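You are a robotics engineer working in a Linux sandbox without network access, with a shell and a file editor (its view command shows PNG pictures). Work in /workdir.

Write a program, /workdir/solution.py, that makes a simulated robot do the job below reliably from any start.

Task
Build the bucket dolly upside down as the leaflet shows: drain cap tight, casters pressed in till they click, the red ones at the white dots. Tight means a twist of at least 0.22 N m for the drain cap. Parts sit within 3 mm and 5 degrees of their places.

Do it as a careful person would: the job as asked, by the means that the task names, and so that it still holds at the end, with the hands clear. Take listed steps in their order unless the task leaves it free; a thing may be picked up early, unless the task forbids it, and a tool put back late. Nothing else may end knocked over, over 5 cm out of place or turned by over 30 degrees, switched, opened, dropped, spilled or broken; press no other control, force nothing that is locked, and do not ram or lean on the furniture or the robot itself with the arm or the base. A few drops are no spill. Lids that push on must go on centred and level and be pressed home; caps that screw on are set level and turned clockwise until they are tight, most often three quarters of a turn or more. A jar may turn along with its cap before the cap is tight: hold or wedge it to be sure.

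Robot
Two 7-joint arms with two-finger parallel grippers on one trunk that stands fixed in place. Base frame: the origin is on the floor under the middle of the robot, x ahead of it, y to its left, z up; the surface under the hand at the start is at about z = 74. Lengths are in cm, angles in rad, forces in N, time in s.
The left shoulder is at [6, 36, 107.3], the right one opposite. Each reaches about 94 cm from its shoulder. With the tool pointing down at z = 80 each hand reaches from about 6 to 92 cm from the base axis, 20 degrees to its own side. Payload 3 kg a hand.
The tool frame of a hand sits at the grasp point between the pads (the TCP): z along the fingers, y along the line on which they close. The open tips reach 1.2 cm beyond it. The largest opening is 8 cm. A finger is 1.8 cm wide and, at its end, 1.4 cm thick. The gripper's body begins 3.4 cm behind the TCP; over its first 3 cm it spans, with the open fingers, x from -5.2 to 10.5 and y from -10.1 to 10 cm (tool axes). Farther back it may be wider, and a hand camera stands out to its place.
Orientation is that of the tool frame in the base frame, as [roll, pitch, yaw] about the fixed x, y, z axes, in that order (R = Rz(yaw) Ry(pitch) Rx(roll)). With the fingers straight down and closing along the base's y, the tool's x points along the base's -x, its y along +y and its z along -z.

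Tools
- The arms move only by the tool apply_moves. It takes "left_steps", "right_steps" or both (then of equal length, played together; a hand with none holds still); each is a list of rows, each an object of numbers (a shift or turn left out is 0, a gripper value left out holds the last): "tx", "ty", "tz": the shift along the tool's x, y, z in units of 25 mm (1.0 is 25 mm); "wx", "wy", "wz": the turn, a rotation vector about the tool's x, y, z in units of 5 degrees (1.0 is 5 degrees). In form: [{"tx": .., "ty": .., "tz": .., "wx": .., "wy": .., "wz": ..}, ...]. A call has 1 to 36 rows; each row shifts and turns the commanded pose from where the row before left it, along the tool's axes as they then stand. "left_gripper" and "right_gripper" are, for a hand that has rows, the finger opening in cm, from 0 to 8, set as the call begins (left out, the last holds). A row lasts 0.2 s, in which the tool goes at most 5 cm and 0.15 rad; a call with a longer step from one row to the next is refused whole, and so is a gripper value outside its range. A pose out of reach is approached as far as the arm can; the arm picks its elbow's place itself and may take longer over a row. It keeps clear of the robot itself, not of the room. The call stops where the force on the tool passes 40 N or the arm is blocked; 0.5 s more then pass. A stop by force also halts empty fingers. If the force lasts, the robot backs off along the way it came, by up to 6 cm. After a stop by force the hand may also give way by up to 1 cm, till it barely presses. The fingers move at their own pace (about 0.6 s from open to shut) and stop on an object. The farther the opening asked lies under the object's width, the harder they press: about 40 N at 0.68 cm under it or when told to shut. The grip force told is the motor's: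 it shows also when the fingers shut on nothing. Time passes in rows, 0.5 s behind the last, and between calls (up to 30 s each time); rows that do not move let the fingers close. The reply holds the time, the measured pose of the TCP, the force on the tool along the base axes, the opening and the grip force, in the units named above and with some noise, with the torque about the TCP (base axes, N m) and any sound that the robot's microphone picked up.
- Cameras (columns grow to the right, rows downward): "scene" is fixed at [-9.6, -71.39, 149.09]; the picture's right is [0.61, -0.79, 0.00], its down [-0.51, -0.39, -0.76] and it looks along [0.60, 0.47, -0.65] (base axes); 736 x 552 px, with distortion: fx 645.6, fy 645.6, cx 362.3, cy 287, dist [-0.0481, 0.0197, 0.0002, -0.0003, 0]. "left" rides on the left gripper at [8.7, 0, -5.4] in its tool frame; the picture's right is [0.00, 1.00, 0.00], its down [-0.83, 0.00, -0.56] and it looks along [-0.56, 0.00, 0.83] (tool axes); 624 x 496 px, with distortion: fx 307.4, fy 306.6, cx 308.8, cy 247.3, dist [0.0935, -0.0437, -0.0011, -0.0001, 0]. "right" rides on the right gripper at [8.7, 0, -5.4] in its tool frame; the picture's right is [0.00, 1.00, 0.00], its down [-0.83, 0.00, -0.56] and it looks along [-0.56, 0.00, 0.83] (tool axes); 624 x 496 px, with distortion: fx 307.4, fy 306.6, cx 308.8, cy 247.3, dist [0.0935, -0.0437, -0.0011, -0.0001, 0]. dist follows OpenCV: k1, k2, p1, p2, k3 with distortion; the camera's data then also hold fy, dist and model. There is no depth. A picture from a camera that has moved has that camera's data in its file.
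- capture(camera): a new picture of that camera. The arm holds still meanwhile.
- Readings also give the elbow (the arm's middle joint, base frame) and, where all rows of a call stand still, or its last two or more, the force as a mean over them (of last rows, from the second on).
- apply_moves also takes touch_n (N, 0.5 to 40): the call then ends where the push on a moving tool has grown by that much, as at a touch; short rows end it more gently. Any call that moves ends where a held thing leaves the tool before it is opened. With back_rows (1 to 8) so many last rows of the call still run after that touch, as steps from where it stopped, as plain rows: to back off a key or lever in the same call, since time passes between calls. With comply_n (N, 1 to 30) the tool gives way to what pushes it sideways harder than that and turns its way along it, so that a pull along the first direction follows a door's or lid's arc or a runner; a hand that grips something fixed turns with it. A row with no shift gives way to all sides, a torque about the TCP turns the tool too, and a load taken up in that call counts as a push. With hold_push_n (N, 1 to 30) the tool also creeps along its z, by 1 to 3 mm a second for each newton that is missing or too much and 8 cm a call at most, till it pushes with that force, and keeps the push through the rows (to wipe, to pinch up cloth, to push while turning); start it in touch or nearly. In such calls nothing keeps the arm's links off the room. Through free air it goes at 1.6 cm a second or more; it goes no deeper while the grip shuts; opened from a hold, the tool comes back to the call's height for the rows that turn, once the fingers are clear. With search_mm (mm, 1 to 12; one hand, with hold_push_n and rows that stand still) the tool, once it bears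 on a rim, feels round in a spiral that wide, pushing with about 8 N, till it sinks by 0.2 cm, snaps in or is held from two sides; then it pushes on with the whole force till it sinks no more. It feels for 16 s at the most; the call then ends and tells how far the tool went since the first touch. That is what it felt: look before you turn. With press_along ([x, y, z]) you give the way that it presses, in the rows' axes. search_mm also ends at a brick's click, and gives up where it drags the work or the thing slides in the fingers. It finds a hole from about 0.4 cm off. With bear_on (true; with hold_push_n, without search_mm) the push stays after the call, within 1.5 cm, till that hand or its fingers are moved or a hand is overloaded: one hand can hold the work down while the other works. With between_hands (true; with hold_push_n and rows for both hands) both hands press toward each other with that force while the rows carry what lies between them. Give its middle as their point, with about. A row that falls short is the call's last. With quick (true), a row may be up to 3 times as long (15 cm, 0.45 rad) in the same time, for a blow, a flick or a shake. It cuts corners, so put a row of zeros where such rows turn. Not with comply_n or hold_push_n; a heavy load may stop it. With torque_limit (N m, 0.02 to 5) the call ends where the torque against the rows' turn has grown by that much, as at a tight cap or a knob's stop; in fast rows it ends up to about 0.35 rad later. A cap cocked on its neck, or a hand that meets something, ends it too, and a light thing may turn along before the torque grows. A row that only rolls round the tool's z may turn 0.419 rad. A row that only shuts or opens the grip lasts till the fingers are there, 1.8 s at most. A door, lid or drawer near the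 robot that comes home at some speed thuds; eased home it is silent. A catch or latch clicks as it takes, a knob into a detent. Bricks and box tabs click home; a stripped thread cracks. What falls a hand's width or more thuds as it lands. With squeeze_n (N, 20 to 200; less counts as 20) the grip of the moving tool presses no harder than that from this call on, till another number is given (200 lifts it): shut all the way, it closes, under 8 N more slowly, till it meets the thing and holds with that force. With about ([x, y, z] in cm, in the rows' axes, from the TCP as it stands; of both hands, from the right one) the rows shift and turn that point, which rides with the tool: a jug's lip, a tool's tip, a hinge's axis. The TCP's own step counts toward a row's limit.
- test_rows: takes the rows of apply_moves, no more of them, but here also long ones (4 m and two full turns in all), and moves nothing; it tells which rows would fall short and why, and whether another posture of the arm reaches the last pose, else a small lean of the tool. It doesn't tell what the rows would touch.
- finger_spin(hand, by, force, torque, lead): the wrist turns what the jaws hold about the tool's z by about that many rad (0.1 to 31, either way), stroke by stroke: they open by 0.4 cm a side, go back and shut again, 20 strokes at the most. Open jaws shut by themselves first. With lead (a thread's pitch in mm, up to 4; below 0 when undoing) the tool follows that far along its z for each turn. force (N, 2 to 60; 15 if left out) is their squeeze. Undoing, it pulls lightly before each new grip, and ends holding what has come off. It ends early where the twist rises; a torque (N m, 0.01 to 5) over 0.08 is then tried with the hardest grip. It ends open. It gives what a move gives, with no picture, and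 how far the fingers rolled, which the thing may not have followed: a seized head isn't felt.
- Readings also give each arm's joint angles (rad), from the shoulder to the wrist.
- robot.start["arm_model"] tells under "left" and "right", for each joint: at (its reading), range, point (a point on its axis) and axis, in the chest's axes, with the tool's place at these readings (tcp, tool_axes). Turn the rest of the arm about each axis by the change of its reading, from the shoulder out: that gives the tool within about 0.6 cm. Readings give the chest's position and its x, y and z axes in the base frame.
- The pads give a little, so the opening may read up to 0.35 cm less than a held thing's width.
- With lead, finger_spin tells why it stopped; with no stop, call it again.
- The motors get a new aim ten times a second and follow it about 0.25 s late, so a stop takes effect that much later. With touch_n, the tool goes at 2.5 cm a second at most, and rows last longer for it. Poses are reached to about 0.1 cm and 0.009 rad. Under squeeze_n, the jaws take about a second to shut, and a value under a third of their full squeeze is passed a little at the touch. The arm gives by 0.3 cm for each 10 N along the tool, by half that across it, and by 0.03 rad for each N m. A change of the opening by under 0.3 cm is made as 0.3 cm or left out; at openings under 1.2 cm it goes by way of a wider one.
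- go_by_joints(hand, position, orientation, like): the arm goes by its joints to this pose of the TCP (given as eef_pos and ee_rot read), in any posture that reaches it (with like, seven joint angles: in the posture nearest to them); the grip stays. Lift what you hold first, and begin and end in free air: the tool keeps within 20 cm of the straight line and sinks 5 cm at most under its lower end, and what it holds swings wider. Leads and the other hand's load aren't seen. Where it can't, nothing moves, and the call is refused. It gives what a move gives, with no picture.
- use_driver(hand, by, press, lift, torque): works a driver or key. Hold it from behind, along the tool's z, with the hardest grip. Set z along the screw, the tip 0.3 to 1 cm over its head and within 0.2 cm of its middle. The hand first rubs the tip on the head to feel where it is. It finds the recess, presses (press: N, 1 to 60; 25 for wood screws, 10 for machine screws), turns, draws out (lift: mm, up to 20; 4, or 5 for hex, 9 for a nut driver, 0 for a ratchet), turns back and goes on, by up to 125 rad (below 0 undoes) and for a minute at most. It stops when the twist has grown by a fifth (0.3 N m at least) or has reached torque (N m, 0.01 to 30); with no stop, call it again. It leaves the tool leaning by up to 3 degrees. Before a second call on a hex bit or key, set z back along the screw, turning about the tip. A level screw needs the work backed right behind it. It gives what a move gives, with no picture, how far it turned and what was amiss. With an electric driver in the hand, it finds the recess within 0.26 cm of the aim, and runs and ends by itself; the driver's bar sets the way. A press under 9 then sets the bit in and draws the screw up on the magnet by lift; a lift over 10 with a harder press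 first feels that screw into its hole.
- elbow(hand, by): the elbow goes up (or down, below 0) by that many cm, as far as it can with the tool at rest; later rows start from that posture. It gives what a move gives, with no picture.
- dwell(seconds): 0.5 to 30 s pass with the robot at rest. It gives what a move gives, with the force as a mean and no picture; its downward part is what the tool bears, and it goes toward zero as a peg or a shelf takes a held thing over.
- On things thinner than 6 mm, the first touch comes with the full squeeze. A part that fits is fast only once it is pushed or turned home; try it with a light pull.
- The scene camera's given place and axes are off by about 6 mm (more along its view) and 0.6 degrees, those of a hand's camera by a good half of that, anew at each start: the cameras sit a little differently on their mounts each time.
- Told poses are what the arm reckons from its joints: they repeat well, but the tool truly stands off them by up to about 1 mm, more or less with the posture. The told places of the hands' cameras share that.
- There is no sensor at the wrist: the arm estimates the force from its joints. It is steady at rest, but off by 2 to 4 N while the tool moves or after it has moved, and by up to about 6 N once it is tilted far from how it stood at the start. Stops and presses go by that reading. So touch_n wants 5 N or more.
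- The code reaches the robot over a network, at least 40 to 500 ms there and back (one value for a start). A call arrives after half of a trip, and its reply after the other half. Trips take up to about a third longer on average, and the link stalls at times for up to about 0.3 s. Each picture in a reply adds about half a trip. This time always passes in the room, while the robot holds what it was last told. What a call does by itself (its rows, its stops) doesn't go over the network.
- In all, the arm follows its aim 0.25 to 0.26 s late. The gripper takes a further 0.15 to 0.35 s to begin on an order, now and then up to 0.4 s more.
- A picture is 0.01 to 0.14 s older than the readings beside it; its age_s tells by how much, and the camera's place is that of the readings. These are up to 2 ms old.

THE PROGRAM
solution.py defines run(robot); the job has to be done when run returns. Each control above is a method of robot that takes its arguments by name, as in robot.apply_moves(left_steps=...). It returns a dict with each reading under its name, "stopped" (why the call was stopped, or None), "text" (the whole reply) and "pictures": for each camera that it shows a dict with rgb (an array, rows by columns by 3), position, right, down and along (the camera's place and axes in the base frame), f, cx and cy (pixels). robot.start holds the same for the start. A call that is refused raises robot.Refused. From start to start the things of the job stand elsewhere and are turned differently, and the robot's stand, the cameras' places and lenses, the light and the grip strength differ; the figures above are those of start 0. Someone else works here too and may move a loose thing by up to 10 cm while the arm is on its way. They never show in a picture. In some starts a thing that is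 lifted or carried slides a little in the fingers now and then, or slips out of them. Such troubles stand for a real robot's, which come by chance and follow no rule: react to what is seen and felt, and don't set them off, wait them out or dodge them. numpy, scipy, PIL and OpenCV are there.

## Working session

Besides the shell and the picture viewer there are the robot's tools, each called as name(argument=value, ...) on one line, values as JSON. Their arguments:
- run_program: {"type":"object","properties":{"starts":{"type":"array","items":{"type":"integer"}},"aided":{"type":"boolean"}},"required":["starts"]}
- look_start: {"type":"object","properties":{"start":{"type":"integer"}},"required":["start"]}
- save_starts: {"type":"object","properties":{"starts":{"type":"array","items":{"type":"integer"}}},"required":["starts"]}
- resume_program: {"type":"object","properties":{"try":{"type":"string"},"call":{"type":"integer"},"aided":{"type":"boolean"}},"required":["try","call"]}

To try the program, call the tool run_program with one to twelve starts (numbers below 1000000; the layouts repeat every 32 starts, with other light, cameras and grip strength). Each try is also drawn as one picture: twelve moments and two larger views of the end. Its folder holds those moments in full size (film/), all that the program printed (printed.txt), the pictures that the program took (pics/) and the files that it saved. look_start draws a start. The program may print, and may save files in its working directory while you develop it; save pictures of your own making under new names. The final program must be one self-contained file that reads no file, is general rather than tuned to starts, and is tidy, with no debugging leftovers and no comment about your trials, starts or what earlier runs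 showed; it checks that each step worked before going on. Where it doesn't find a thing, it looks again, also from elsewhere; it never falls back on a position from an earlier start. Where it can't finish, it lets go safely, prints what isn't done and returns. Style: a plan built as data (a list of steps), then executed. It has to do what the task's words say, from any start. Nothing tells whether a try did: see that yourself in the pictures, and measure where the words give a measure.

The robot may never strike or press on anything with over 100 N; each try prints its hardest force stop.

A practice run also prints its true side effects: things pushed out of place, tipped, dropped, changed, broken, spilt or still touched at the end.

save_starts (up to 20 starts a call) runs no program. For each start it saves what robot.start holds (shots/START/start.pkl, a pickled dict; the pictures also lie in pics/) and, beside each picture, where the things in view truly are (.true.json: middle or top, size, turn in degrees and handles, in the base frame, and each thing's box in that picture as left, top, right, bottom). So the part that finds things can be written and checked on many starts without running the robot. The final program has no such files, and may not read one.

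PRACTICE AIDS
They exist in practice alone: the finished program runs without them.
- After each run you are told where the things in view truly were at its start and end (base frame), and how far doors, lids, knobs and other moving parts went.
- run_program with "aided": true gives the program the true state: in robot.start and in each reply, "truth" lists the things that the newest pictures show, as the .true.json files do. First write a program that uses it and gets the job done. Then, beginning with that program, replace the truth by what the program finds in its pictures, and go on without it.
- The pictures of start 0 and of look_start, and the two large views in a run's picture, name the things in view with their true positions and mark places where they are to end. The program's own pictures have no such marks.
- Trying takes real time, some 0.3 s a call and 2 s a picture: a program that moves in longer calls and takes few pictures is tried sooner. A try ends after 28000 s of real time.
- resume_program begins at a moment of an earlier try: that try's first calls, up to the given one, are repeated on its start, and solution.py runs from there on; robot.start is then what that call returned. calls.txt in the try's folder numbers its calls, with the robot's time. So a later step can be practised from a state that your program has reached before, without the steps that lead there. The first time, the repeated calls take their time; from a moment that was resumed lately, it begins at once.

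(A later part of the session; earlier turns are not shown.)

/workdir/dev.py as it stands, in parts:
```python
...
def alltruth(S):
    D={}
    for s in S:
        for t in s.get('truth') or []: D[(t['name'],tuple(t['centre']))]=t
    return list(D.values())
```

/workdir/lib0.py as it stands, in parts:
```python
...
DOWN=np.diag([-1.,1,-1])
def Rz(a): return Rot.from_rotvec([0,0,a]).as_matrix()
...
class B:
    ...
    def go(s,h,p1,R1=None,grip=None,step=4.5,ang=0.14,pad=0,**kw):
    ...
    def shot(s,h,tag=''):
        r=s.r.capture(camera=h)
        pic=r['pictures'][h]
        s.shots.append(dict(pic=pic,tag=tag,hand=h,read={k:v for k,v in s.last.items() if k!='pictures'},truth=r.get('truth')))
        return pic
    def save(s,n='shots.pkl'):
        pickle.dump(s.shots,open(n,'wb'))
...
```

```bash
cd /workdir; cat src/d_search.py; cat dev.py; cat tmp/find.py; cat lib0.py; cat solution.py | tail -60
```

```text
# ------------------------------------------------------------------ finding things

def sphere(count):
    z = 1 - (2 * np.arange(count) + 1) / count
    a = np.arange(count) * np.pi * (3 - 5 ** 0.5)
    return np.stack([np.sqrt(1 - z * z) * np.cos(a), np.sqrt(1 - z * z) * np.sin(a), z], 1)


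def attitudes(ups, turns):
    """Orientations in which each of these directions of a thing points up, turned about the vertical."""
    spins = turn(np.arange(turns)[:, None] * 2 * np.pi / turns * Z)
    return np.concatenate([spins @ aligning(unit(up), Z) for up in ups])


class Kind:
    """A sort of thing: its shape, the colour by which it is spotted, and how it may rest."""

    SIGHTS = sphere(160)

    def __init__(self, name, model, count, stuff, anchor, blob, rests, upsets=None, round=False):
        self.name, self.model, self.count, self.stuff, self.round = name, model, count, stuff, round
        self.anchor, self.blob = np.array(anchor, float), blob  # middle and radius of the coloured patch
        self.rests, self.upsets = rests, upsets  # usual orientations; those after a fall
        self.table = None

    def sketches(self):
        """For each direction of sight, a fixed number of visible edge points and coloured points."""
        if self.table is None:
            model, rows = self.model, []
            patch = np.vstack([apply(s.frame, s.surface(1.5 * model.spacing)) for s in model.solids
                               if s.stuff == self.stuff])
            for sight in self.SIGHTS:
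                eye = model.middle + sight * (25 + 2 * model.radius)
                points, tangents, weights = model.outline(eye, 1.3)
                weights = weights * np.linalg.norm(np.cross(tangents, sight), axis=1)
                picks = np.searchsorted(np.cumsum(weights) / weights.sum(), (np.arange(56) + 0.5) / 56)
                shown = patch[~model.hides(patch, eye)]
                shown = shown if len(shown) else patch
                rows.append((points[picks], tangents[picks], shown[np.random.default_rng(0).integers(len(shown), size=16)]))
            self.table = [np.array(column, np.float32) for column in zip(*rows)]
        return self.table

    def scores(self, R, p, views, blur):
        """Rates many poses at once (rotations, places of the anchor) by edges and colour."""
        points, tangents, patches = self.sketches()
        origin = p - R @ self.anchor
        edges, colour, seen = np.zeros((3, len(R)))
        for view in views:
            sight = (np.einsum("nij,ni->nj", R, view.eye - origin) - self.model.middle) @ self.SIGHTS.T
            sight = sight.argmax(1)
            Rt = (R.transpose(0, 2, 1) @ view.camera[:3, :3]).astype(np.float32)
            shift = view.local(origin).astype(np.float32)[:, None]
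            focal, centre = view.focal.astype(np.float32), view.centre.astype(np.float32)
            q, t = points[sight] @ Rt + shift, tangents[sight] @ Rt
            flat = q[..., :2] / np.maximum(q[..., 2:], 1)
            du, dv = t[..., 0] - flat[..., 0] * t[..., 2], t[..., 1] - flat[..., 1] * t[..., 2]
            pixels = flat * focal + centre
            grain = sample(view.grain(blur), pixels)
            edges += ((grain[..., 0] * (dv * dv - du * du) - 2 * grain[..., 1] * du * dv) / (du * du + dv * dv + 1e-6)).mean(1)
            seen += sample(view.clear, pixels[:, ::4], cv2.INTER_NEAREST).mean(1)
            q = patches[sight] @ Rt + shift
            colour += sample(view.stuff(self.stuff), q[..., :2] / np.maximum(q[..., 2:], 1) * focal + centre).mean(1)
        return (edges + 0.4 * colour) / (seen + 0.4)

    def colour(self, T, views):
        shares = []
        for view in views:
            sight = np.argmax(self.SIGHTS @ (apply(inverse(T), view.eye) - self.model.middle))
            points = apply(T, self.sketches()[2][sight])
            shares += list(sample(view.stuff(self.stuff), view.pixels(points[view.shows(points)])))
        return float(np.mean(shares)) if shares else 0.0


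@dataclass(eq=False)
class Thing:
    kind: Kind
    T: np.ndarray
    rating: float = 1.0
    seat: object = None  # where it has been fitted to the base

    @property
    def middle(self):
        return apply(self.T, self.kind.model.middle)

    @property
    def solid(self):
        return self.kind.model, self.T

    def distance(self, points):
        return self.kind.model.distance(apply(inverse(self.T), points))

    def overlap(self, other):
        """The share of this thing's surface that lies inside or on another."""
        if np.linalg.norm(self.middle - other.middle) > self.kind.model.radius + other.kind.model.radius:
            return 0.0
        return float(np.mean(other.distance(apply(self.T, self.kind.model.points)) < 0.1))


def best_views(views, point, count):
    """The views that show a point largest, with its surroundings in the clear."""
    ring = np.vstack([point, point + 2.0 * around(8)])
    merits = [view.shows(ring).mean() ** 3 * view.scale(point) * unit(view.eye - point)[2] for view in views]
    return [views[i] for i in np.argsort(merits)[::-1][:count] if merits[i] > 0.15 * max(merits)]


def spots(kind, views, heights, known, count, near=None):
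    """Places where the views agree on a patch of the kind's colour that no known thing explains."""
    step = 0.5
    xs, ys = near or ((30, 100), (-78, 68))
    grid = np.stack(np.meshgrid(np.arange(*xs, step), np.arange(*ys, step), [0], indexing="ij"), -1)[:, :, 0]
    free = [view.clear & (1 - sum((view.cover(*thing.solid) for thing in known), 0 * view.clear).clip(0, 1))
            for view in views]
    layers = []
    for height in heights:
        votes, seen = np.zeros((2,) + grid.shape[:2], np.float32)
        for view, mask in zip(views, free):
            pixels = view.pixels(grid + height * Z)
            weight = sample(mask, pixels, cv2.INTER_NEAREST) * np.maximum(unit(view.eye - grid - height * Z)[..., 2], 0) ** 2
            votes += weight * sample(view.stuff(kind.stuff), pixels)
            seen += weight
        inner, outer = (cv2.GaussianBlur(votes, (0, 0), k * kind.blob / step)
                        / (cv2.GaussianBlur(seen, (0, 0), k * kind.blob / step) + 0.3) for k in (0.55, 1.5))
        layers.append(inner - 0.9 * outer)
    best = np.max(layers, 0)
    peaks = np.argwhere((best == ndimage.maximum_filter(best, int(1.6 * kind.blob / step) | 1)) & (best > 0.02))
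    peaks = sorted(map(tuple, peaks), key=lambda ij: -best[ij])[:count]
    return [grid[ij] + heights[np.argmax([layer[ij] for layer in layers])] * Z for ij in peaks]


def rated(kind, T, views, others=()):
    edges, _ = support(kind.model, T, views, others)
    return Thing(kind, T, edges * (0.4 + 0.6 * min(1.0, kind.colour(T, views) / 0.5)))


def search(kind, spot, views, floors, orientations, others=(), span=None):
    """The best fitting pose of a kind with its anchor near a spot, resting on one of the floors."""
    rng = np.random.default_rng(0)
    span = span or 0.6 * kind.blob + 0.3
    cells = int(np.clip(np.sqrt(20000 / len(orientations)), 5, 15))
    steps = np.linspace(-span, span, cells)
    offsets = np.stack(np.meshgrid(steps, steps, floors), -1).reshape(-1, 3) + spot * (1, 1, 0)
    rises = (orientations[:, 2] @ (kind.anchor - kind.model.points).T).max(1)
    R = np.repeat(orientations, len(offsets), 0)
    p = (offsets[None] + rises[:, None, None] * Z).reshape(-1, 3)
    stride = steps[1] - steps[0]
    scale = np.mean([view.scale(spot) for view in views])
    tilting = 1.0 * (np.ptp(orientations[:, 2, 2]) > 0.01)

    def rate(R, p, stride):
        blur = min((1, 2, 4, 8), key=lambda b: abs(np.log(b / (0.45 * stride * scale))))
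        return np.concatenate([kind.scores(R[i:i + 4000], p[i:i + 4000], views, blur) for i in range(0, len(R), 4000)])

    scores = rate(R, p, stride)
    for keep in np.array((160, 80, 30, 12)) // (1 if len(orientations) > 100 else 6):
        best = np.argsort(-scores)[:keep]
        stride = max(0.6 * stride, 0.12)
        noise = rng.normal(size=(len(best), 40, 6)) * (np.arange(40) > 0)[:, None] * 0.7 * stride
        twist = noise[..., 3:] * (tilting, tilting, 1) * 1.8 / kind.model.radius
        R = turn(twist.reshape(-1, 3)) @ np.repeat(R[best], 40, 0)
        p = np.repeat(p[best], 40, 0) + noise[..., :3].reshape(-1, 3) * (1, 1, 0.5 + 0.5 * tilting)
        scores = rate(R, p, stride).reshape(-1, 40)
        best = scores.argmax(1) + 40 * np.arange(len(scores))
        R, p, scores = R[best], p[best], scores.ravel()[best]
    found, tried = [], []
    for i in np.argsort(-scores):
        if len(tried) < 3 and all(np.linalg.norm(R[i] - R[j]) > 0.4 for j in tried):
            tried.append(i)
            T = fit(kind.model, pose(p[i] - R[i] @ kind.anchor, R[i]), views, FREE if tilting else LEVEL, (3, 2, 1.5), others)
            found.append(rated(kind, T, views, others))
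    return max(found, key=lambda thing: thing.rating)


def floors_at(spot, known, table):
    """The heights on which a thing at this spot may rest: the table, or a rack or the base under it."""
    floors = [table]
    for thing in known:
        if thing.kind in (K_BASE,) + K_RACKS:
            top = apply(thing.T, thing.kind.anchor)[2]
            if thing.distance(np.array([spot[0], spot[1], top - 0.5])) < 1.5:
                floors.append(top)
    return floors


def find_all(kind, views, known, table, wanted, upset=False, near=None):
    """Up to so many things of a kind that are not among the known ones, the surest first."""
    heights = table + np.array((1.5, 4, 6.5) if kind.anchor[2] > 5 else (kind.anchor[2], kind.anchor[2] + 3))
    found = []
    for spot in spots(kind, views, heights, known, 2 * wanted + (8 if kind.blob < 2 else 2), near):
        if any(np.linalg.norm((apply(t.T, kind.anchor) - spot)[:2]) < kind.blob and t.rating > SURE for t in found):
            continue
        close = [t.solid for t in known + [t for t in found if t.rating > SURE]
                 if np.linalg.norm(t.middle - spot) < t.kind.model.radius + 8]
        chosen = best_views(views, spot, 3)
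        if chosen:
            orientations = kind.upsets if upset and kind.upsets is not None else kind.rests
            thing = search(kind, spot, chosen, floors_at(spot, known, table), orientations, close)
            if all(thing.overlap(other) < 0.3 for other in known):
                found.append(thing)
        if sum(t.rating > SURE for t in found) >= wanted + (kind.blob < 2):
            break
    kept = []
    for thing in sorted(found, key=lambda t: -t.rating):
        if thing.rating > DOUBTFUL and all(thing.overlap(other) < 0.3 for other in kept):
            kept.append(thing)
    return kept[:wanted]


SURE, DOUBTFUL = 0.42, 0.1
UPRIGHT = np.eye(3)[None]
TOPPLED = np.concatenate([attitudes([-Z], 1), attitudes([X, X - 0.2 * Z], 24)])
CASTER_RESTS = np.concatenate([attitudes([Y, -Y, Z, X - 0.2 * Z, -X - 0.2 * Z], 36),
                               attitudes([up for up in sphere(60) if up[2] > -0.6], 18)])

K_BASE = Kind("base", BASE, 1, "green", PLATE * Z, 12, attitudes([Z], 180)[:36])
K_RACKS = (Kind("caster rack", CASTER_RACK, 1, "wood", 2.8 * Z, 9, attitudes([Z], 72)[:36]),
           Kind("sleeve rack", SLEEVE_RACK, 1, "wood", 2.0 * Z, 8, attitudes([Z], 72)[:36]))
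K_LEAFLET = Kind("leaflet", LEAFLET, 1, "paper", LEAFLET.middle, 14, turn(np.linspace(-0.8, 0.8, 21)[:, None] * Z))
K_STRAINER = Kind("strainer", STRAINER, 1, "steel", 2.0 * Z, 1.2, UPRIGHT, TOPPLED, round=True)
K_GASKET = Kind("gasket", GASKET, 1, "orange", 0.4 * Z, 2.6, UPRIGHT, TOPPLED, round=True)
K_CAP = Kind("drain cap", CAP, 1, "yellow", 2.2 * Z, 2.2, attitudes([Z], 36)[:18],
             attitudes([-Z, X, Y, X + Y, X - Y], 24), round=True)
K_BUMPER = Kind("bumper", BUMPER, 5, "black", 0.9 * Z, 3.2, UPRIGHT, TOPPLED, round=True)
K_SLEEVE = Kind("sleeve", SLEEVE, 5, "white", 2.7 * Z, 1.2, UPRIGHT, TOPPLED, round=True)
K_RED = Kind("red caster", RED_CASTER, 2, "red", WHEEL, 2.3, CASTER_RESTS)
K_GREY = Kind("grey caster", GREY_CASTER, 3, "tyre", WHEEL, 2.3, CASTER_RESTS)
import sys,pickle,glob,json,time
SRC=sorted(glob.glob('/workdir/src/*.py'))
for _f in SRC: exec(compile(open(_f).read(),_f,'exec'))
np.set_printoptions(precision=2,suppress=True,linewidth=160)
def grid(ims,cols):
    ims=list(ims)
    while len(ims)%cols: ims.append(np.zeros_like(ims[0]))
    return np.vstack([np.hstack(ims[i:i+cols]) for i in range(0,len(ims),cols)])
def rd_pose(r,h): return pose(r[h+'_eef_pos'],Rotation.from_euler('xyz',r[h+'_ee_rot']).as_matrix())
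def mkview(s,corr=None):
    h=s['hand']; return View(s['pic'],h,rd_pose(s['read'],h),s['read'][h+'_gripper_width'],np.eye(4) if corr is None else corr[h],74.0)
def draw(view,items,centre=None,half=80,s=2,masked=False):
    im=view.rgb[:,:,::-1].astype(np.uint8).copy()
    if masked: im[view.clear==0]=im[view.clear==0]//2+np.array([100,0,0],np.uint8)
    if centre is None:
        M=np.array([[-s,0,s*(im.shape[1]-1)],[0,-s,s*(im.shape[0]-1)]],float);size=(int(im.shape[1]*s),int(im.shape[0]*s))
    else:
        u,v=view.pixels(centre);M=np.array([[-s,0,s*(u+half)],[0,-s,s*(v+half)]]);size=(int(2*half*s),)*2
    im=cv2.warpAffine(im,M,size,flags=cv2.INTER_CUBIC)
    for k,(m,T) in enumerate(items):
        p,_,w=m.outline(apply(inverse(T),view.eye))
        for q in view.pixels(apply(T,p))@M[:,:2].T+M[:,2]:
            if np.abs(q).max()<1e4: cv2.circle(im,tuple(np.round(q*8).astype(int)),6,(255,0,255),-1,cv2.LINE_AA,3)
    return im
def fitdims(make,dims,free,obs,reach=2,iters=3,lam=2.0):
    """obs: list of (T,view). Gauss-Newton on dims through nearest model point displacement."""
    from scipy.spatial import cKDTree
    for it in range(iters):
        m=make(**dims); rows=[];o=[];w=[]
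        alt=[make(**{**dims,k:dims[k]+0.004}) for k in free]
        for T,v in obs:
            P,off,sl,W=edge_offsets(m,T,v,reach)
            if not len(P): continue
            cols=[]
            for a in alt:
                Q=apply(T,a.outline(apply(inverse(T),v.eye))[0]); d,i=cKDTree(Q).query(P)
                cols.append(np.where(d<0.012,np.sum((Q[i]-P)*sl,1)/0.004,0))
            rows.append(np.array(cols).T);o.append(off);w.append(W)
        rows,o,w=map(np.concatenate,(rows,o,w))
        st=solve_edges(rows,o,w,reach,np.full(len(free),lam),np.zeros(len(free)))
        for k,s in zip(free,st): dims[k]=round(float(dims[k]+s),3)
    return dims,np.sqrt(np.sum(w*robust(o,2)*o**2)/np.sum(w*robust(o,2)))
def topview(v,x0,x1,y0,y1,z,s,ticks=5):
    Xg,Yg=np.meshgrid(np.arange(x1,x0,-1/s),np.arange(y1,y0,-1/s),indexing='ij')
    im=sample(v.rgb,v.pixels(np.stack([Xg,Yg,0*Xg+z],-1)))[:,:,::-1].astype(np.uint8).copy()
    for x in range(int(np.ceil(x0/ticks))*ticks,int(x1),ticks): k=int((x1-x)*s);cv2.line(im,(0,k),(8,k),(0,0,255));cv2.putText(im,str(x),(10,k+4),0,.35,(0,0,255))
    for y in range(int(np.ceil(y0/ticks))*ticks,int(y1),ticks): k=int((y1-y)*s);cv2.line(im,(k,0),(k,8),(0,0,255));cv2.putText(im,str(y),(k-8,20),0,.35,(0,0,255))
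    return im
MODELS={'rubber bumper':BUMPER,'caster sleeve':SLEEVE,'drain strainer':STRAINER,'drain gasket':GASKET,'drain cap':CAP,'plain caster':GREY_CASTER,'braked caster':RED_CASTER}
def alltruth(S):
    D={}
    for s in S:
        for t in s.get('truth') or []: D[(t['name'],tuple(t['centre']))]=t
    return list(D.values())
import sys; sys.path.insert(0,'.')
from dev import *
NAMES={'bumper':'rubber bumper','sleeve':'caster sleeve','strainer':'drain strainer','gasket':'drain gasket','drain cap':'drain cap','grey caster':'plain caster','red caster':'braked caster'}
for i in map(int,sys.argv[1:]):
    S=pickle.load(open(f'runs/005_start{i}/shots.pkl','rb'));V=[mkview(s) for s in S];TT=alltruth(S)
    known=[];t0=time.time()
    b=search(K_BASE,spots(K_BASE,V,[77.5],[],1)[0],V,[74],K_BASE.rests)
    T=max((b.T@pose(R=turn(Z*k*2*np.pi/5)) for k in range(5)),key=lambda T:support(BASE,T,V)[0]);T[2,3]=74
    for h in('left','right'): T2,C=calibrate(BASE,T,[v for v in V if v.hand==h],np.eye(4))
    known=[Thing(K_BASE,T2)]
    for kind,hs,near in[(K_RACKS[0],[76.8],None),(K_RACKS[1],[76],None),(K_LEAFLET,[87],((T[0,3]+20,115),(-60,60)))]:
        c=[search(kind,s,V,[74],kind.rests,[k.solid for k in known]) for s in spots(kind,V,hs,known,3 if near else 1,near)]
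        b=max(c,key=lambda t:t.rating);known.append(b)
    print(i,T2[:3,3],'leaf',b.T[:3,3],np.array([x.rating for x in c]),round(time.time()-t0))
    for kind in(K_BUMPER,K_GASKET,K_CAP,K_RED,K_GREY,K_SLEEVE,K_STRAINER):
        t0=time.time();F=find_all(kind,V,known,74,kind.count);known+=F
        tr=[t for t in TT if t['name']==NAMES[kind.name]]
        cen=lambda f:apply(f.T,[1.55 if kind is K_RED else 1.25,0,4.45]) if kind in(K_RED,K_GREY) else f.middle
        e=[min([np.linalg.norm(cen(f)-t['centre']) for f in F]+[99]) for t in tr]
        print('  ',kind.name,np.array([f.rating for f in F]),'%.1f'%max(e+[0]),'BAD' if max(e+[0])>.8 or len(F)<kind.count else '','%ds'%(time.time()-t0),end=';')
    print()
    pickle.dump([(k.kind.name,k.T,k.rating) for k in known],open(f'tmp/known{i}.pkl','wb'))
import numpy as np, pickle, time
from scipy.spatial.transform import Rotation as Rot
DOWN=np.diag([-1.,1,-1])
def Rz(a): return Rot.from_rotvec([0,0,a]).as_matrix()
def Ry(a): return Rot.from_rotvec([0,a,0]).as_matrix()
def Rx(a): return Rot.from_rotvec([a,0,0]).as_matrix()
class B:
    def __init__(s,robot):
        s.r=robot; s.last=robot.start; s.shots=[]
    def pose(s,h):
        return np.array(s.last[h+'_eef_pos'],float),Rot.from_euler('xyz',s.last[h+'_ee_rot']).as_matrix()
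    def rows(s,p,R,p1,R1,step=4.5,ang=0.14):
        rv=Rot.from_matrix(R.T@R1).as_rotvec()
        n=int(max(1,np.ceil(np.linalg.norm(p1-p)/step),np.ceil(np.linalg.norm(rv)/ang)))
        out=[];Rc=R.copy();d=(p1-p)/n;w=rv/n
        for i in range(n):
            t=Rc.T@d/2.5;ww=np.degrees(w)/5
            out.append(dict(tx=t[0],ty=t[1],tz=t[2],wx=ww[0],wy=ww[1],wz=ww[2]))
            Rc=Rc@Rot.from_rotvec(w).as_matrix()
        return [{k:float(v) for k,v in r.items()} for r in out]
    def go(s,h,p1,R1=None,grip=None,step=4.5,ang=0.14,pad=0,**kw):
        p,R=s.pose(h)
        if R1 is None:R1=R
        p1=np.array(p1,float)
        rows=s.rows(p,R,p1,R1,step,ang)+[{}]*pad
        for i in range(0,len(rows),36):
            a={h+'_steps':rows[i:i+36]}
            if grip is not None:a[h+'_gripper']=grip
            s.last=s.r.apply_moves(**a,**kw)
            if s.last['stopped']:break
        p,R=s.pose(h)
        if s.last['stopped'] or np.linalg.norm(p-p1)>1: print(h,'t',s.last['time'],'at',p,'err',np.round(p-p1,2),np.round(np.degrees(Rot.from_matrix(R@R1.T).as_rotvec()),2),'F',s.last[h+'_ft_force'],'w',s.last[h+'_gripper_width'],s.last[h+'_grip_force'],s.last['stopped'],list(s.last.get('pictures',{})))
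        return s.last
    def shot(s,h,tag=''):
        r=s.r.capture(camera=h)
        pic=r['pictures'][h]
        s.shots.append(dict(pic=pic,tag=tag,hand=h,read={k:v for k,v in s.last.items() if k!='pictures'},truth=r.get('truth')))
        return pic
    def save(s,n='shots.pkl'):
        pickle.dump(s.shots,open(n,'wb'))
CAM=np.array([8.7,0,-5.4]); 
def look(b,h,target,dist,tilt=0.0,yaw=0.0,up=0.25,tag=''):
    R=Rz(yaw)@Ry(-tilt)@DOWN
    a=0.596-up
    ray=np.array([-np.sin(a),0,np.cos(a)])
    p=np.array(target)-R@(CAM+dist*ray)
    if p[2]<84: print('raised',p); p[2]=84
    q,_=b.pose(h)
    if np.linalg.norm((q-p)[:2])>6 and min(q[2],p[2])<90:
        b.go(h,[q[0],q[1],max(q[2],92)]); b.go(h,[p[0],p[1],max(p[2],92)],R)
    b.go(h,p,R,pad=2)
    return b.shot(h,tag)
        out=[];Rc=R.copy();d=(p1-p)/n;w=rv/n
        for i in range(n):
            t=Rc.T@d/2.5;ww=np.degrees(w)/5
            out.append(dict(tx=t[0],ty=t[1],tz=t[2],wx=ww[0],wy=ww[1],wz=ww[2]))
            Rc=Rc@Rot.from_rotvec(w).as_matrix()
        return [{k:float(v) for k,v in r.items()} for r in out]
    def go(s,h,p1,R1=None,grip=None,step=4.5,ang=0.14,pad=0,**kw):
        p,R=s.pose(h)
        if R1 is None:R1=R
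        p1=np.array(p1,float)
        rows=s.rows(p,R,p1,R1,step,ang)+[{}]*pad
        for i in range(0,len(rows),36):
            a={h+'_steps':rows[i:i+36]}
            if grip is not None:a[h+'_gripper']=grip
            s.last=s.r.apply_moves(**a,**kw)
            if s.last['stopped']:break
        p,R=s.pose(h)
        if s.last['stopped'] or np.linalg.norm(p-p1)>1: print(h,'t',s.last['time'],'at',p,'err',np.round(p-p1,2),np.round(np.degrees(Rot.from_matrix(R@R1.T).as_rotvec()),2),'F',s.last[h+'_ft_force'],'w',s.last[h+'_gripper_width'],s.last[h+'_grip_force'],s.last['stopped'],list(s.last.get('pictures',{})))
        return s.last
    def shot(s,h,tag=''):
        r=s.r.capture(camera=h)
        pic=r['pictures'][h]
        s.shots.append(dict(pic=pic,tag=tag,hand=h,read={k:v for k,v in s.last.items() if k!='pictures'},truth=r.get('truth')))
        return pic
    def save(s,n='shots.pkl'):
        pickle.dump(s.shots,open(n,'wb'))
CAM=np.array([8.7,0,-5.4]); 
def look(b,h,target,dist,tilt=0.0,yaw=0.0,up=0.25,tag=''):
    R=Rz(yaw)@Ry(-tilt)@DOWN
    a=0.596-up
    ray=np.array([-np.sin(a),0,np.cos(a)])
    p=np.array(target)-R@(CAM+dist*ray)
    if p[2]<84: print('raised',p); p[2]=84
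    q,_=b.pose(h)
    if np.linalg.norm((q-p)[:2])>6 and min(q[2],p[2])<90:
        b.go(h,[q[0],q[1],max(q[2],92)]); b.go(h,[p[0],p[1],max(p[2],92)],R)
    b.go(h,p,R,pad=2)
    return b.shot(h,tag)
def run(robot):
    b=B(robot)
    b.go('right',[45,-55,105],DOWN)
    c=[58,-11,77]
    for h in('left','right'):
        for dist,tilt,yaw in[(32,-.3,0),(26,.35,0),(25,-.2,1.4),(25,-.2,-1.4),(17,-.1,0)]:
            look(b,h,c,dist,tilt,yaw,up=.15,tag='base')
        b.go(h,[50,30 if h=='left' else -45,100],DOWN)
    b.go('right',[72,-58,86],DOWN)
    for g in(8,5,2.5,0):
        b.go('right',b.pose('right')[0],grip=g,pad=4);b.shot('right',f'g{g}')
    b.go('right',[55,-40,100],DOWN,grip=8)
    b.go('left',[55,5,100],DOWN,grip=4)
    R=Rz(np.pi/2)@Ry(-0.95)@DOWN
    b.go('right',np.array([55,-23,106])-R@CAM,R,pad=2);b.shot('right','side')
    b.go('left',[55,5,100],Rz(np.pi/2)@DOWN,pad=2);b.shot('right','back')
    b.go('left',[55,5,100],DOWN,pad=2)
    b.go('left',[55,5,100],Rz(-np.pi/2)@DOWN,pad=2);b.shot('right','front')
    b.go('left',[55,25,100],DOWN)
    r=robot.test_rows(left_steps=[dict(tx=-4),dict(tx=-20)]);print({k:v for k,v in r.items() if k!='pictures'})
    r=robot.test_rows(left_steps=[dict(tx=-4)]);print({k:v for k,v in r.items() if k!='pictures'})
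    b.save()
```

View /workdir/start0/pics/000_scene.png

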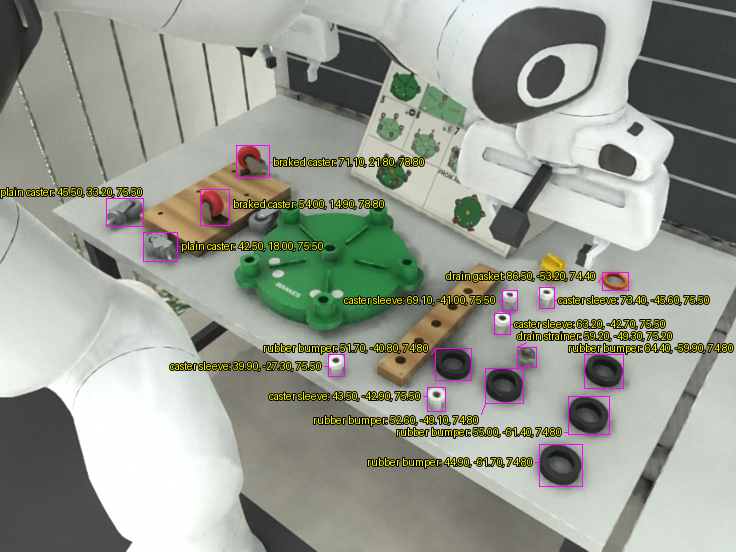

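```bash
cd /workdir; ls runs runs/005_start0 tmp; python3 -c "
import pickle
S=pickle.load(open('runs/005_start0/shots.pkl','rb'))
import sys; sys.path.insert(0,'.')
from dev import *
for t in alltruth(S): print(t)
" | cut -c1-330
```

```text
runs:
003_start0
004_start0
005_start0
005_start1
005_start10
005_start11
005_start2
005_start3
005_start4
005_start5
005_start6
005_start7
005_start8
005_start9
006_start0

runs/005_start0:
calls.txt
film
film.png
pics
printed.txt
shots.pkl
solution.py

tmp:
C0.pkl
C0_0.98.pkl
C0_0.985.pkl
C0_0.99.pkl
C0_0.995.pkl
C0_1.0.pkl
a.png
b.png
base.py
base2.py
c.py
cast.py
col.py
f.py
find.py
g.py
known0.pkl
known1.pkl
known10.pkl
known11.pkl
known2.pkl
known3.pkl
known4.pkl
known5.pkl
known6.pkl
known7.pkl
known8.pkl
known9.pkl
m.py
mont.py
o1
o2
parts.py
scene_0.png
scene_12.png
scene_16.png
scene_20.png
scene_24.png
scene_28.png
scene_4.png
scene_8.png
tr.py
{'name': 'rubber bumper', 'centre': [64.4, -59.9, 74.8], 'size': [5.4, 5.4, 1.6], 'yaw': 141.0, 'tilt': 0, 'foot_top_z': [74.0, 75.6]}
{'name': 'caster sleeve', 'centre': [63.2, -42.7, 75.5], 'size': [2.5, 2.4, 3.0], 'yaw': 51.0, 'tilt': 0, 'foot_top_z': [74.0, 77.0]}
{'name': 'rubber bumper', 'centre': [52.6, -49.1, 74.8], 'size': [5.4, 5.4, 1.6], 'yaw': 168.0, 'tilt': 0, 'foot_top_z': [74.0, 75.6]}
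{'name': 'caster sleeve', 'centre': [73.4, -45.6, 75.5], 'size': [2.5, 2.4, 3.0], 'yaw': 144.0, 'tilt': 0, 'foot_top_z': [74.0, 77.0]}
{'name': 'rubber bumper', 'centre': [51.7, -40.8, 74.8], 'size': [5.4, 5.4, 1.6], 'yaw': -10.0, 'tilt': 0, 'foot_top_z': [74.0, 75.6]}
{'name': 'caster sleeve', 'centre': [43.5, -42.9, 75.5], 'size': [2.5, 2.4, 3.0], 'yaw': -46.0, 'tilt': 0, 'foot_top_z': [74.0, 77.0]}
{'name': 'rubber bumper', 'centre': [44.9, -61.7, 74.8], 'size': [5.4, 5.4, 1.6], 'yaw': -59.0, 'tilt': 0, 'foot_top_z': [74.0, 75.6]}
{'name': 'caster sleeve', 'centre': [39.9, -27.3, 75.5], 'size': [2.5, 2.4, 3.0], 'yaw': 163.0, 'tilt': 0, 'foot_top_z': [74.0, 77.0]}
{'name': 'rubber bumper', 'centre': [55.0, -61.4, 74.8], 'size': [5.4, 5.4, 1.6], 'yaw': -62.0, 'tilt': 0, 'foot_top_z': [74.0, 75.6]}
{'name': 'caster sleeve', 'centre': [69.1, -41.0, 75.5], 'size': [2.5, 2.4, 3.0], 'yaw': 92.0, 'tilt': 0, 'foot_top_z': [74.0, 77.0]}
{'name': 'drain strainer', 'centre': [59.2, -49.3, 75.2], 'size': [2.7, 2.6, 2.3], 'yaw': 113.0, 'tilt': 0, 'foot_top_z': [74.0, 76.3]}
{'name': 'drain gasket', 'centre': [86.5, -53.2, 74.4], 'size': [4.4, 4.4, 0.8], 'yaw': -100.0, 'tilt': 0, 'foot_top_z': [74.0, 74.8]}
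{'name': 'plain caster', 'centre': [42.5, 18.0, 75.5], 'size': [5.5, 3.0, 8.9], 'yaw': 151.0, 'tilt': 91, 'foot_top_z': [73.8, 77.1]}
{'name': 'plain caster', 'centre': [45.5, 33.2, 75.5], 'size': [5.5, 3.0, 8.9], 'yaw': -65.0, 'tilt': 91, 'foot_top_z': [73.8, 77.1]}
{'name': 'braked caster', 'centre': [54.0, 14.9, 78.8], 'size': [6.1, 3.0, 8.9], 'yaw': -90.0, 'tilt': 0, 'foot_top_z': [74.4, 83.3]}
{'name': 'braked caster', 'centre': [71.1, 21.8, 78.8], 'size': [6.1, 3.0, 8.9], 'yaw': 140.0, 'tilt': 14, 'foot_top_z': [73.7, 83.8]}
```

```bash
cd /workdir; cat > tmp/exp1.py <<'EOF'
def run(robot):
    b=B(robot); log=open('log.txt','w')
    def L(tag):
        r=b.last; h=b.h
        log.write(f"{tag}: t{r['time']} p{r[h+'_eef_pos']} r{r[h+'_ee_rot']} F{r[h+'_ft_force']} M{r[h+'_moment']} w{r[h+'_gripper_width']} g{r[h+'_grip_force']} stop={r['stopped']} | "+' ; '.join(l for l in r['text'].split('\n') if not l.startswith(('left_','right_','chest','time')))+'\n'); log.flush()
    h=b.h='right'
    b.go('left',[55,35,100],DOWN)
    b.go(h,[59.2,-49.3,85],DOWN,grip=4.5);L('above')
    for i in range(3): b.go(h,[59.2,-49.3,85],DOWN);L('again')
    for i in range(2): b.last=robot.apply_moves(right_steps=[{}]);L('zero')
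    for i in range(3): b.last=robot.apply_moves(right_steps=[{'tx':0.012}]);L('tx.03')
    b.shot(h,'above')
    b.go(h,[59.2,-49.3,76.7],DOWN,touch_n=10);L('down');b.shot(h,'down')
    b.last=robot.apply_moves(right_steps=[{}],right_gripper=0,squeeze_n=25);L('grip');b.shot(h,'grip')
    b.go(h,[59.2,-49.3,88],DOWN);L('lift');b.shot(h,'lift')
    b.go(h,[58,-11,88],DOWN);b.go(h,[58,-11,83],DOWN);b.go(h,[58,-11,83],DOWN);L('over');b.shot(h,'over')
    b.go(h,[58,-11,80],DOWN,touch_n=8,step=.5);L('in');b.shot(h,'in')
    b.last=robot.apply_moves(right_steps=[{}]*5,hold_push_n=15,search_mm=3);L('search');b.shot(h,'search')
    b.last=robot.apply_moves(right_steps=[{}],right_gripper=4);L('open')
    b.go(h,[58,-11,86],DOWN);b.shot(h,'up')
    # bumper
    b.go(h,[58,-11,90],DOWN);b.go(h,[52.6,-49.1,88],DOWN,grip=7);b.go(h,[52.6,-49.1,75.4],DOWN,touch_n=10);L('bdown')
    b.last=robot.apply_moves(right_steps=[{}],right_gripper=0,squeeze_n=20);L('bgrip');b.shot(h,'bgrip')
    b.go(h,[52.6,-49.1,88],DOWN);L('blift')
    s=np.array([58+14.2*np.cos(-2*np.pi/5),-11+14.2*np.sin(-2*np.pi/5),0])
    b.go(h,s+[0,0,88],DOWN);b.go(h,s+[0,0,82.5],DOWN);b.go(h,s+[0,0,82.5],DOWN);L('bover');b.shot(h,'bover')
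    b.go(h,s+[0,0,78],DOWN,touch_n=8,step=.5);L('bin');b.shot(h,'bin')
    b.last=robot.apply_moves(right_steps=[{}]*5,hold_push_n=15,search_mm=3);L('bsearch');b.shot(h,'bsearch')
    b.last=robot.apply_moves(right_steps=[{}],right_gripper=7);L('open')
    b.go(h,s+[0,0,88],DOWN);b.shot(h,'bup')
    # sleeve
    b.go(h,[63.2,-42.7,88],DOWN,grip=4.5);b.go(h,[63.2,-42.7,77.4],DOWN,touch_n=10);L('sdown')
    b.last=robot.apply_moves(right_steps=[{}],right_gripper=0,squeeze_n=40);L('sgrip');b.shot(h,'sgrip')
    b.go(h,[63.2,-42.7,88],DOWN);L('slift')
    b.go(h,s+[0,0,88],DOWN);b.go(h,s+[0,0,84.2],DOWN);b.go(h,s+[0,0,84.2],DOWN);L('sover');b.shot(h,'sover')
    b.go(h,s+[0,0,80.5],DOWN,touch_n=8,step=.5);L('sin');b.shot(h,'sin')
    b.last=robot.apply_moves(right_steps=[{}]*5,hold_push_n=15,search_mm=3);L('ssearch');b.shot(h,'ssearch')
    b.last=robot.apply_moves(right_steps=[{}],right_gripper=4);L('open')
    b.go(h,s+[0,0,88],DOWN);b.shot(h,'sup')
    b.go(h,[55,-50,100],DOWN)
    h=b.h='left'
    # red caster upright in rack: centre (54,14.9), yaw -90 -> stem at y=14.9+1.55
    w=np.array([54.0,16.5-1.5,74.4+6.4])
    R=Rz(-np.pi/2)@DOWN
    b.go(h,w+[0,0,14],R,grip=6);b.go(h,w+[0,0,6],R);b.shot(h,'cabove');b.go(h,w+[0,0,.3],R,touch_n=10);L('cdown')
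    b.last=robot.apply_moves(left_steps=[{}],left_gripper=0,squeeze_n=200);L('cgrip');b.shot(h,'cgrip')
    b.go(h,w+[0,0,12],R);L('clift');b.shot(h,'clift')
    t=s+[0,-1.5,6.4+.3]
    b.go(h,t+[0,0,86],R);b.go(h,t+[0,0,81.5],R);b.go(h,t+[0,0,81.5],R);L('cover');b.shot(h,'cover')
    b.go(h,t+[0,0,77.5],R,touch_n=8,step=.5);L('cin');b.shot(h,'cin')
    b.last=robot.apply_moves(left_steps=[{}]*5,hold_push_n=12,search_mm=3);L('csearch');b.shot(h,'csearch')
    for f in (20,30):
        b.last=robot.apply_moves(left_steps=[{}]*8,hold_push_n=f);L('cpush%d'%f)
    b.go(h,t+[0,0,77],R,touch_n=39,step=.2);L('cin2');b.shot(h,'cin2')
    b.last=robot.apply_moves(left_steps=[{}],left_gripper=6);L('open')
    b.go(h,t+[0,0,90],R);b.shot(h,'cup')
    b.save()
EOF
cat lib0.py tmp/exp1.py > solution.py
```

```text
(no output)
```

run_program(starts=[0], aided=true)

```text
start 0: the program ran to its end; ended at 169 s after 85 calls; force stops 2, the hardest at 40 N; side effects: none; picture: runs/007_start0/film.png
truly, at the start (base frame, cm): rubber bumper middle [64.4, -59.9, 74.8], turned 141.0 degrees; caster sleeve middle [63.2, -42.7, 75.5], turned 51.0 degrees; rubber bumper middle [52.6, -49.1, 74.8], turned 168.0 degrees; caster sleeve middle [73.4, -45.6, 75.5], turned 144.0 degrees; rubber bumper middle [51.7, -40.8, 74.8], turned -10.0 degrees; caster sleeve middle [43.5, -42.9, 75.5], turned -46.0 degrees; rubber bumper middle [44.9, -61.7, 74.8], turned -59.0 degrees; caster sleeve middle [39.9, -27.3, 75.5], turned 163.0 degrees; rubber bumper middle [55.0, -61.4, 74.8], turned -62.0 degrees; caster sleeve middle [69.1, -41.0, 75.5], turned 92.0 degrees; drain strainer middle [59.2, -49.3, 75.2], turned 113.0 degrees; drain gasket middle [86.5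, -53.2, 74.4], turned -100.0 degrees; plain caster middle [42.5, 18.0, 75.5], turned 151.0 degrees; plain caster middle [45.5, 33.2, 75.5], turned -65.0 degrees; braked caster middle [54.0, 14.9, 78.8], turned -90.0 degrees; braked caster middle [71.1, 21.8, 78.8], turned 140.0 degrees
truly, at the end (base frame, cm): rubber bumper middle [64.4, -59.9, 74.8], turned 141.0 degrees; caster sleeve middle [54.0, -27.3, 75.0], turned -33.0 degrees; rubber bumper middle [65.2, -21.9, 79.7], turned 157.0 degrees; caster sleeve middle [73.4, -45.6, 75.5], turned 144.0 degrees; rubber bumper middle [51.7, -40.8, 74.8], turned -10.0 degrees; caster sleeve middle [43.5, -42.9, 75.5], turned -46.0 degrees; rubber bumper middle [44.9, -61.7, 74.8], turned -59.0 degrees; caster sleeve middle [39.9, -27.3, 75.5], turned 163.0 degrees; rubber bumper middle [55.0, -61.4, 74.8], turned -62.0 degrees; caster sleeve middle [69.1, -41.0, 75.5], turned 92.0 degrees; drain strainer middle [58.2, -10.7, 79.2], turned 110.0 degrees; drain gasket middle [86.5, -53.2, 74.4], turned -100.0 degrees; plain caster middle [42.5, 18.0, 75.5], turned 151.0 degrees; braked caster middle [49.1, -30.8, 76.9], turned -13.0 degrees; braked caster middle [71.1, 21.8, 78.8], turned 140.0 degrees; plain caster middle [62.3, 9.4, 75.5], turned 114.0 degrees
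right t 26.5 at [ 58.05 -10.99  80.87] err [0.05 0.01 0.87] [0.02 0.   0.02] F [0.0, -0.5, 2.9] w 2.54 21.9 stopped in row 7 (right hand): the force on the tool passed its limit at 40 N (the readings are from after the stop); the commanded pose is now the measured one []
right t 65.4 at [ 62.35 -24.47  81.57] err [-0.04  0.04  3.57] [ 0.02 -0.11 -0.02] F [-0.8, -2.6, 1.3] w 4.34 18.2 stopped in row 4 (right hand): the force on the tool changed by as much as was asked; the commanded pose now lies on the row's line, as far along as the tool got []
right t 99.7 at [ 62.64 -24.48  85.31] err [0.25 0.03 1.11] [ 0.09 -0.63  0.02] F [-4.0, 0.4, 23.9] w 2.39 39.5 None []
right t 100.8 at [ 62.76 -24.42  85.14] err [0.37 0.09 0.94] [ 0.09 -0.63  0.02] F [-1.5, 1.6, 1.2] w 2.39 40.3 stopped in row 1 (right hand): the force on the tool passed its limit at 40 N (the readings are from after the stop); the commanded pose is now the measured one []
right t 102.2 at [ 62.75 -24.49  85.04] err [0.36 0.02 4.54] [ 0.09 -0.63  0.02] F [-2.6, -1.0, 1.0] w 2.39 40.0 stopped in row 2 (right hand): the force on the tool changed by as much as was asked; the commanded pose now lies on the row's line, as far along as the tool got []
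left t 135.5 at [ 61.59 -22.25  92.82] err [-0.8   3.76  0.12] [-0.11 -0.09  0.13] F [0.5, 0.5, 0.0] w 2.79 39.6 None []
left t 136.3 at [ 61.51 -22.31  92.81] err [-0.88  3.7   4.61] [-0.11 -0.09  0.13] F [0.5, 1.1, -0.5] w 2.79 40.4 None []
left t 137.2 at [ 61.45 -22.37  92.56] err [-0.94  3.64  4.36] [-0.11 -0.21  0.13] F [0.1, 0.1, -0.2] w 2.79 39.8 None []
left t 138.7 at [ 61.44 -22.57  91.69] err [-0.95  3.44  7.49] [-0.17 -0.21  0.13] F [0.7, 0.5, 0.1] w 2.79 40.1 None []
left t 165.8 at [ 61.24 -22.73  84.84] err [-1.15  3.28  1.14] [ 0.58 -0.72  0.98] F [-1.5, 0.8, 29.8] w 2.79 40.2 None []
left t 169.1 at [ 61.24 -22.74  84.83] err [ -1.15   3.27 -11.87] [ 0.69 -0.6   0.98] F [0.3, 0.8, 1.4] w 5.98 0.0 None []
```

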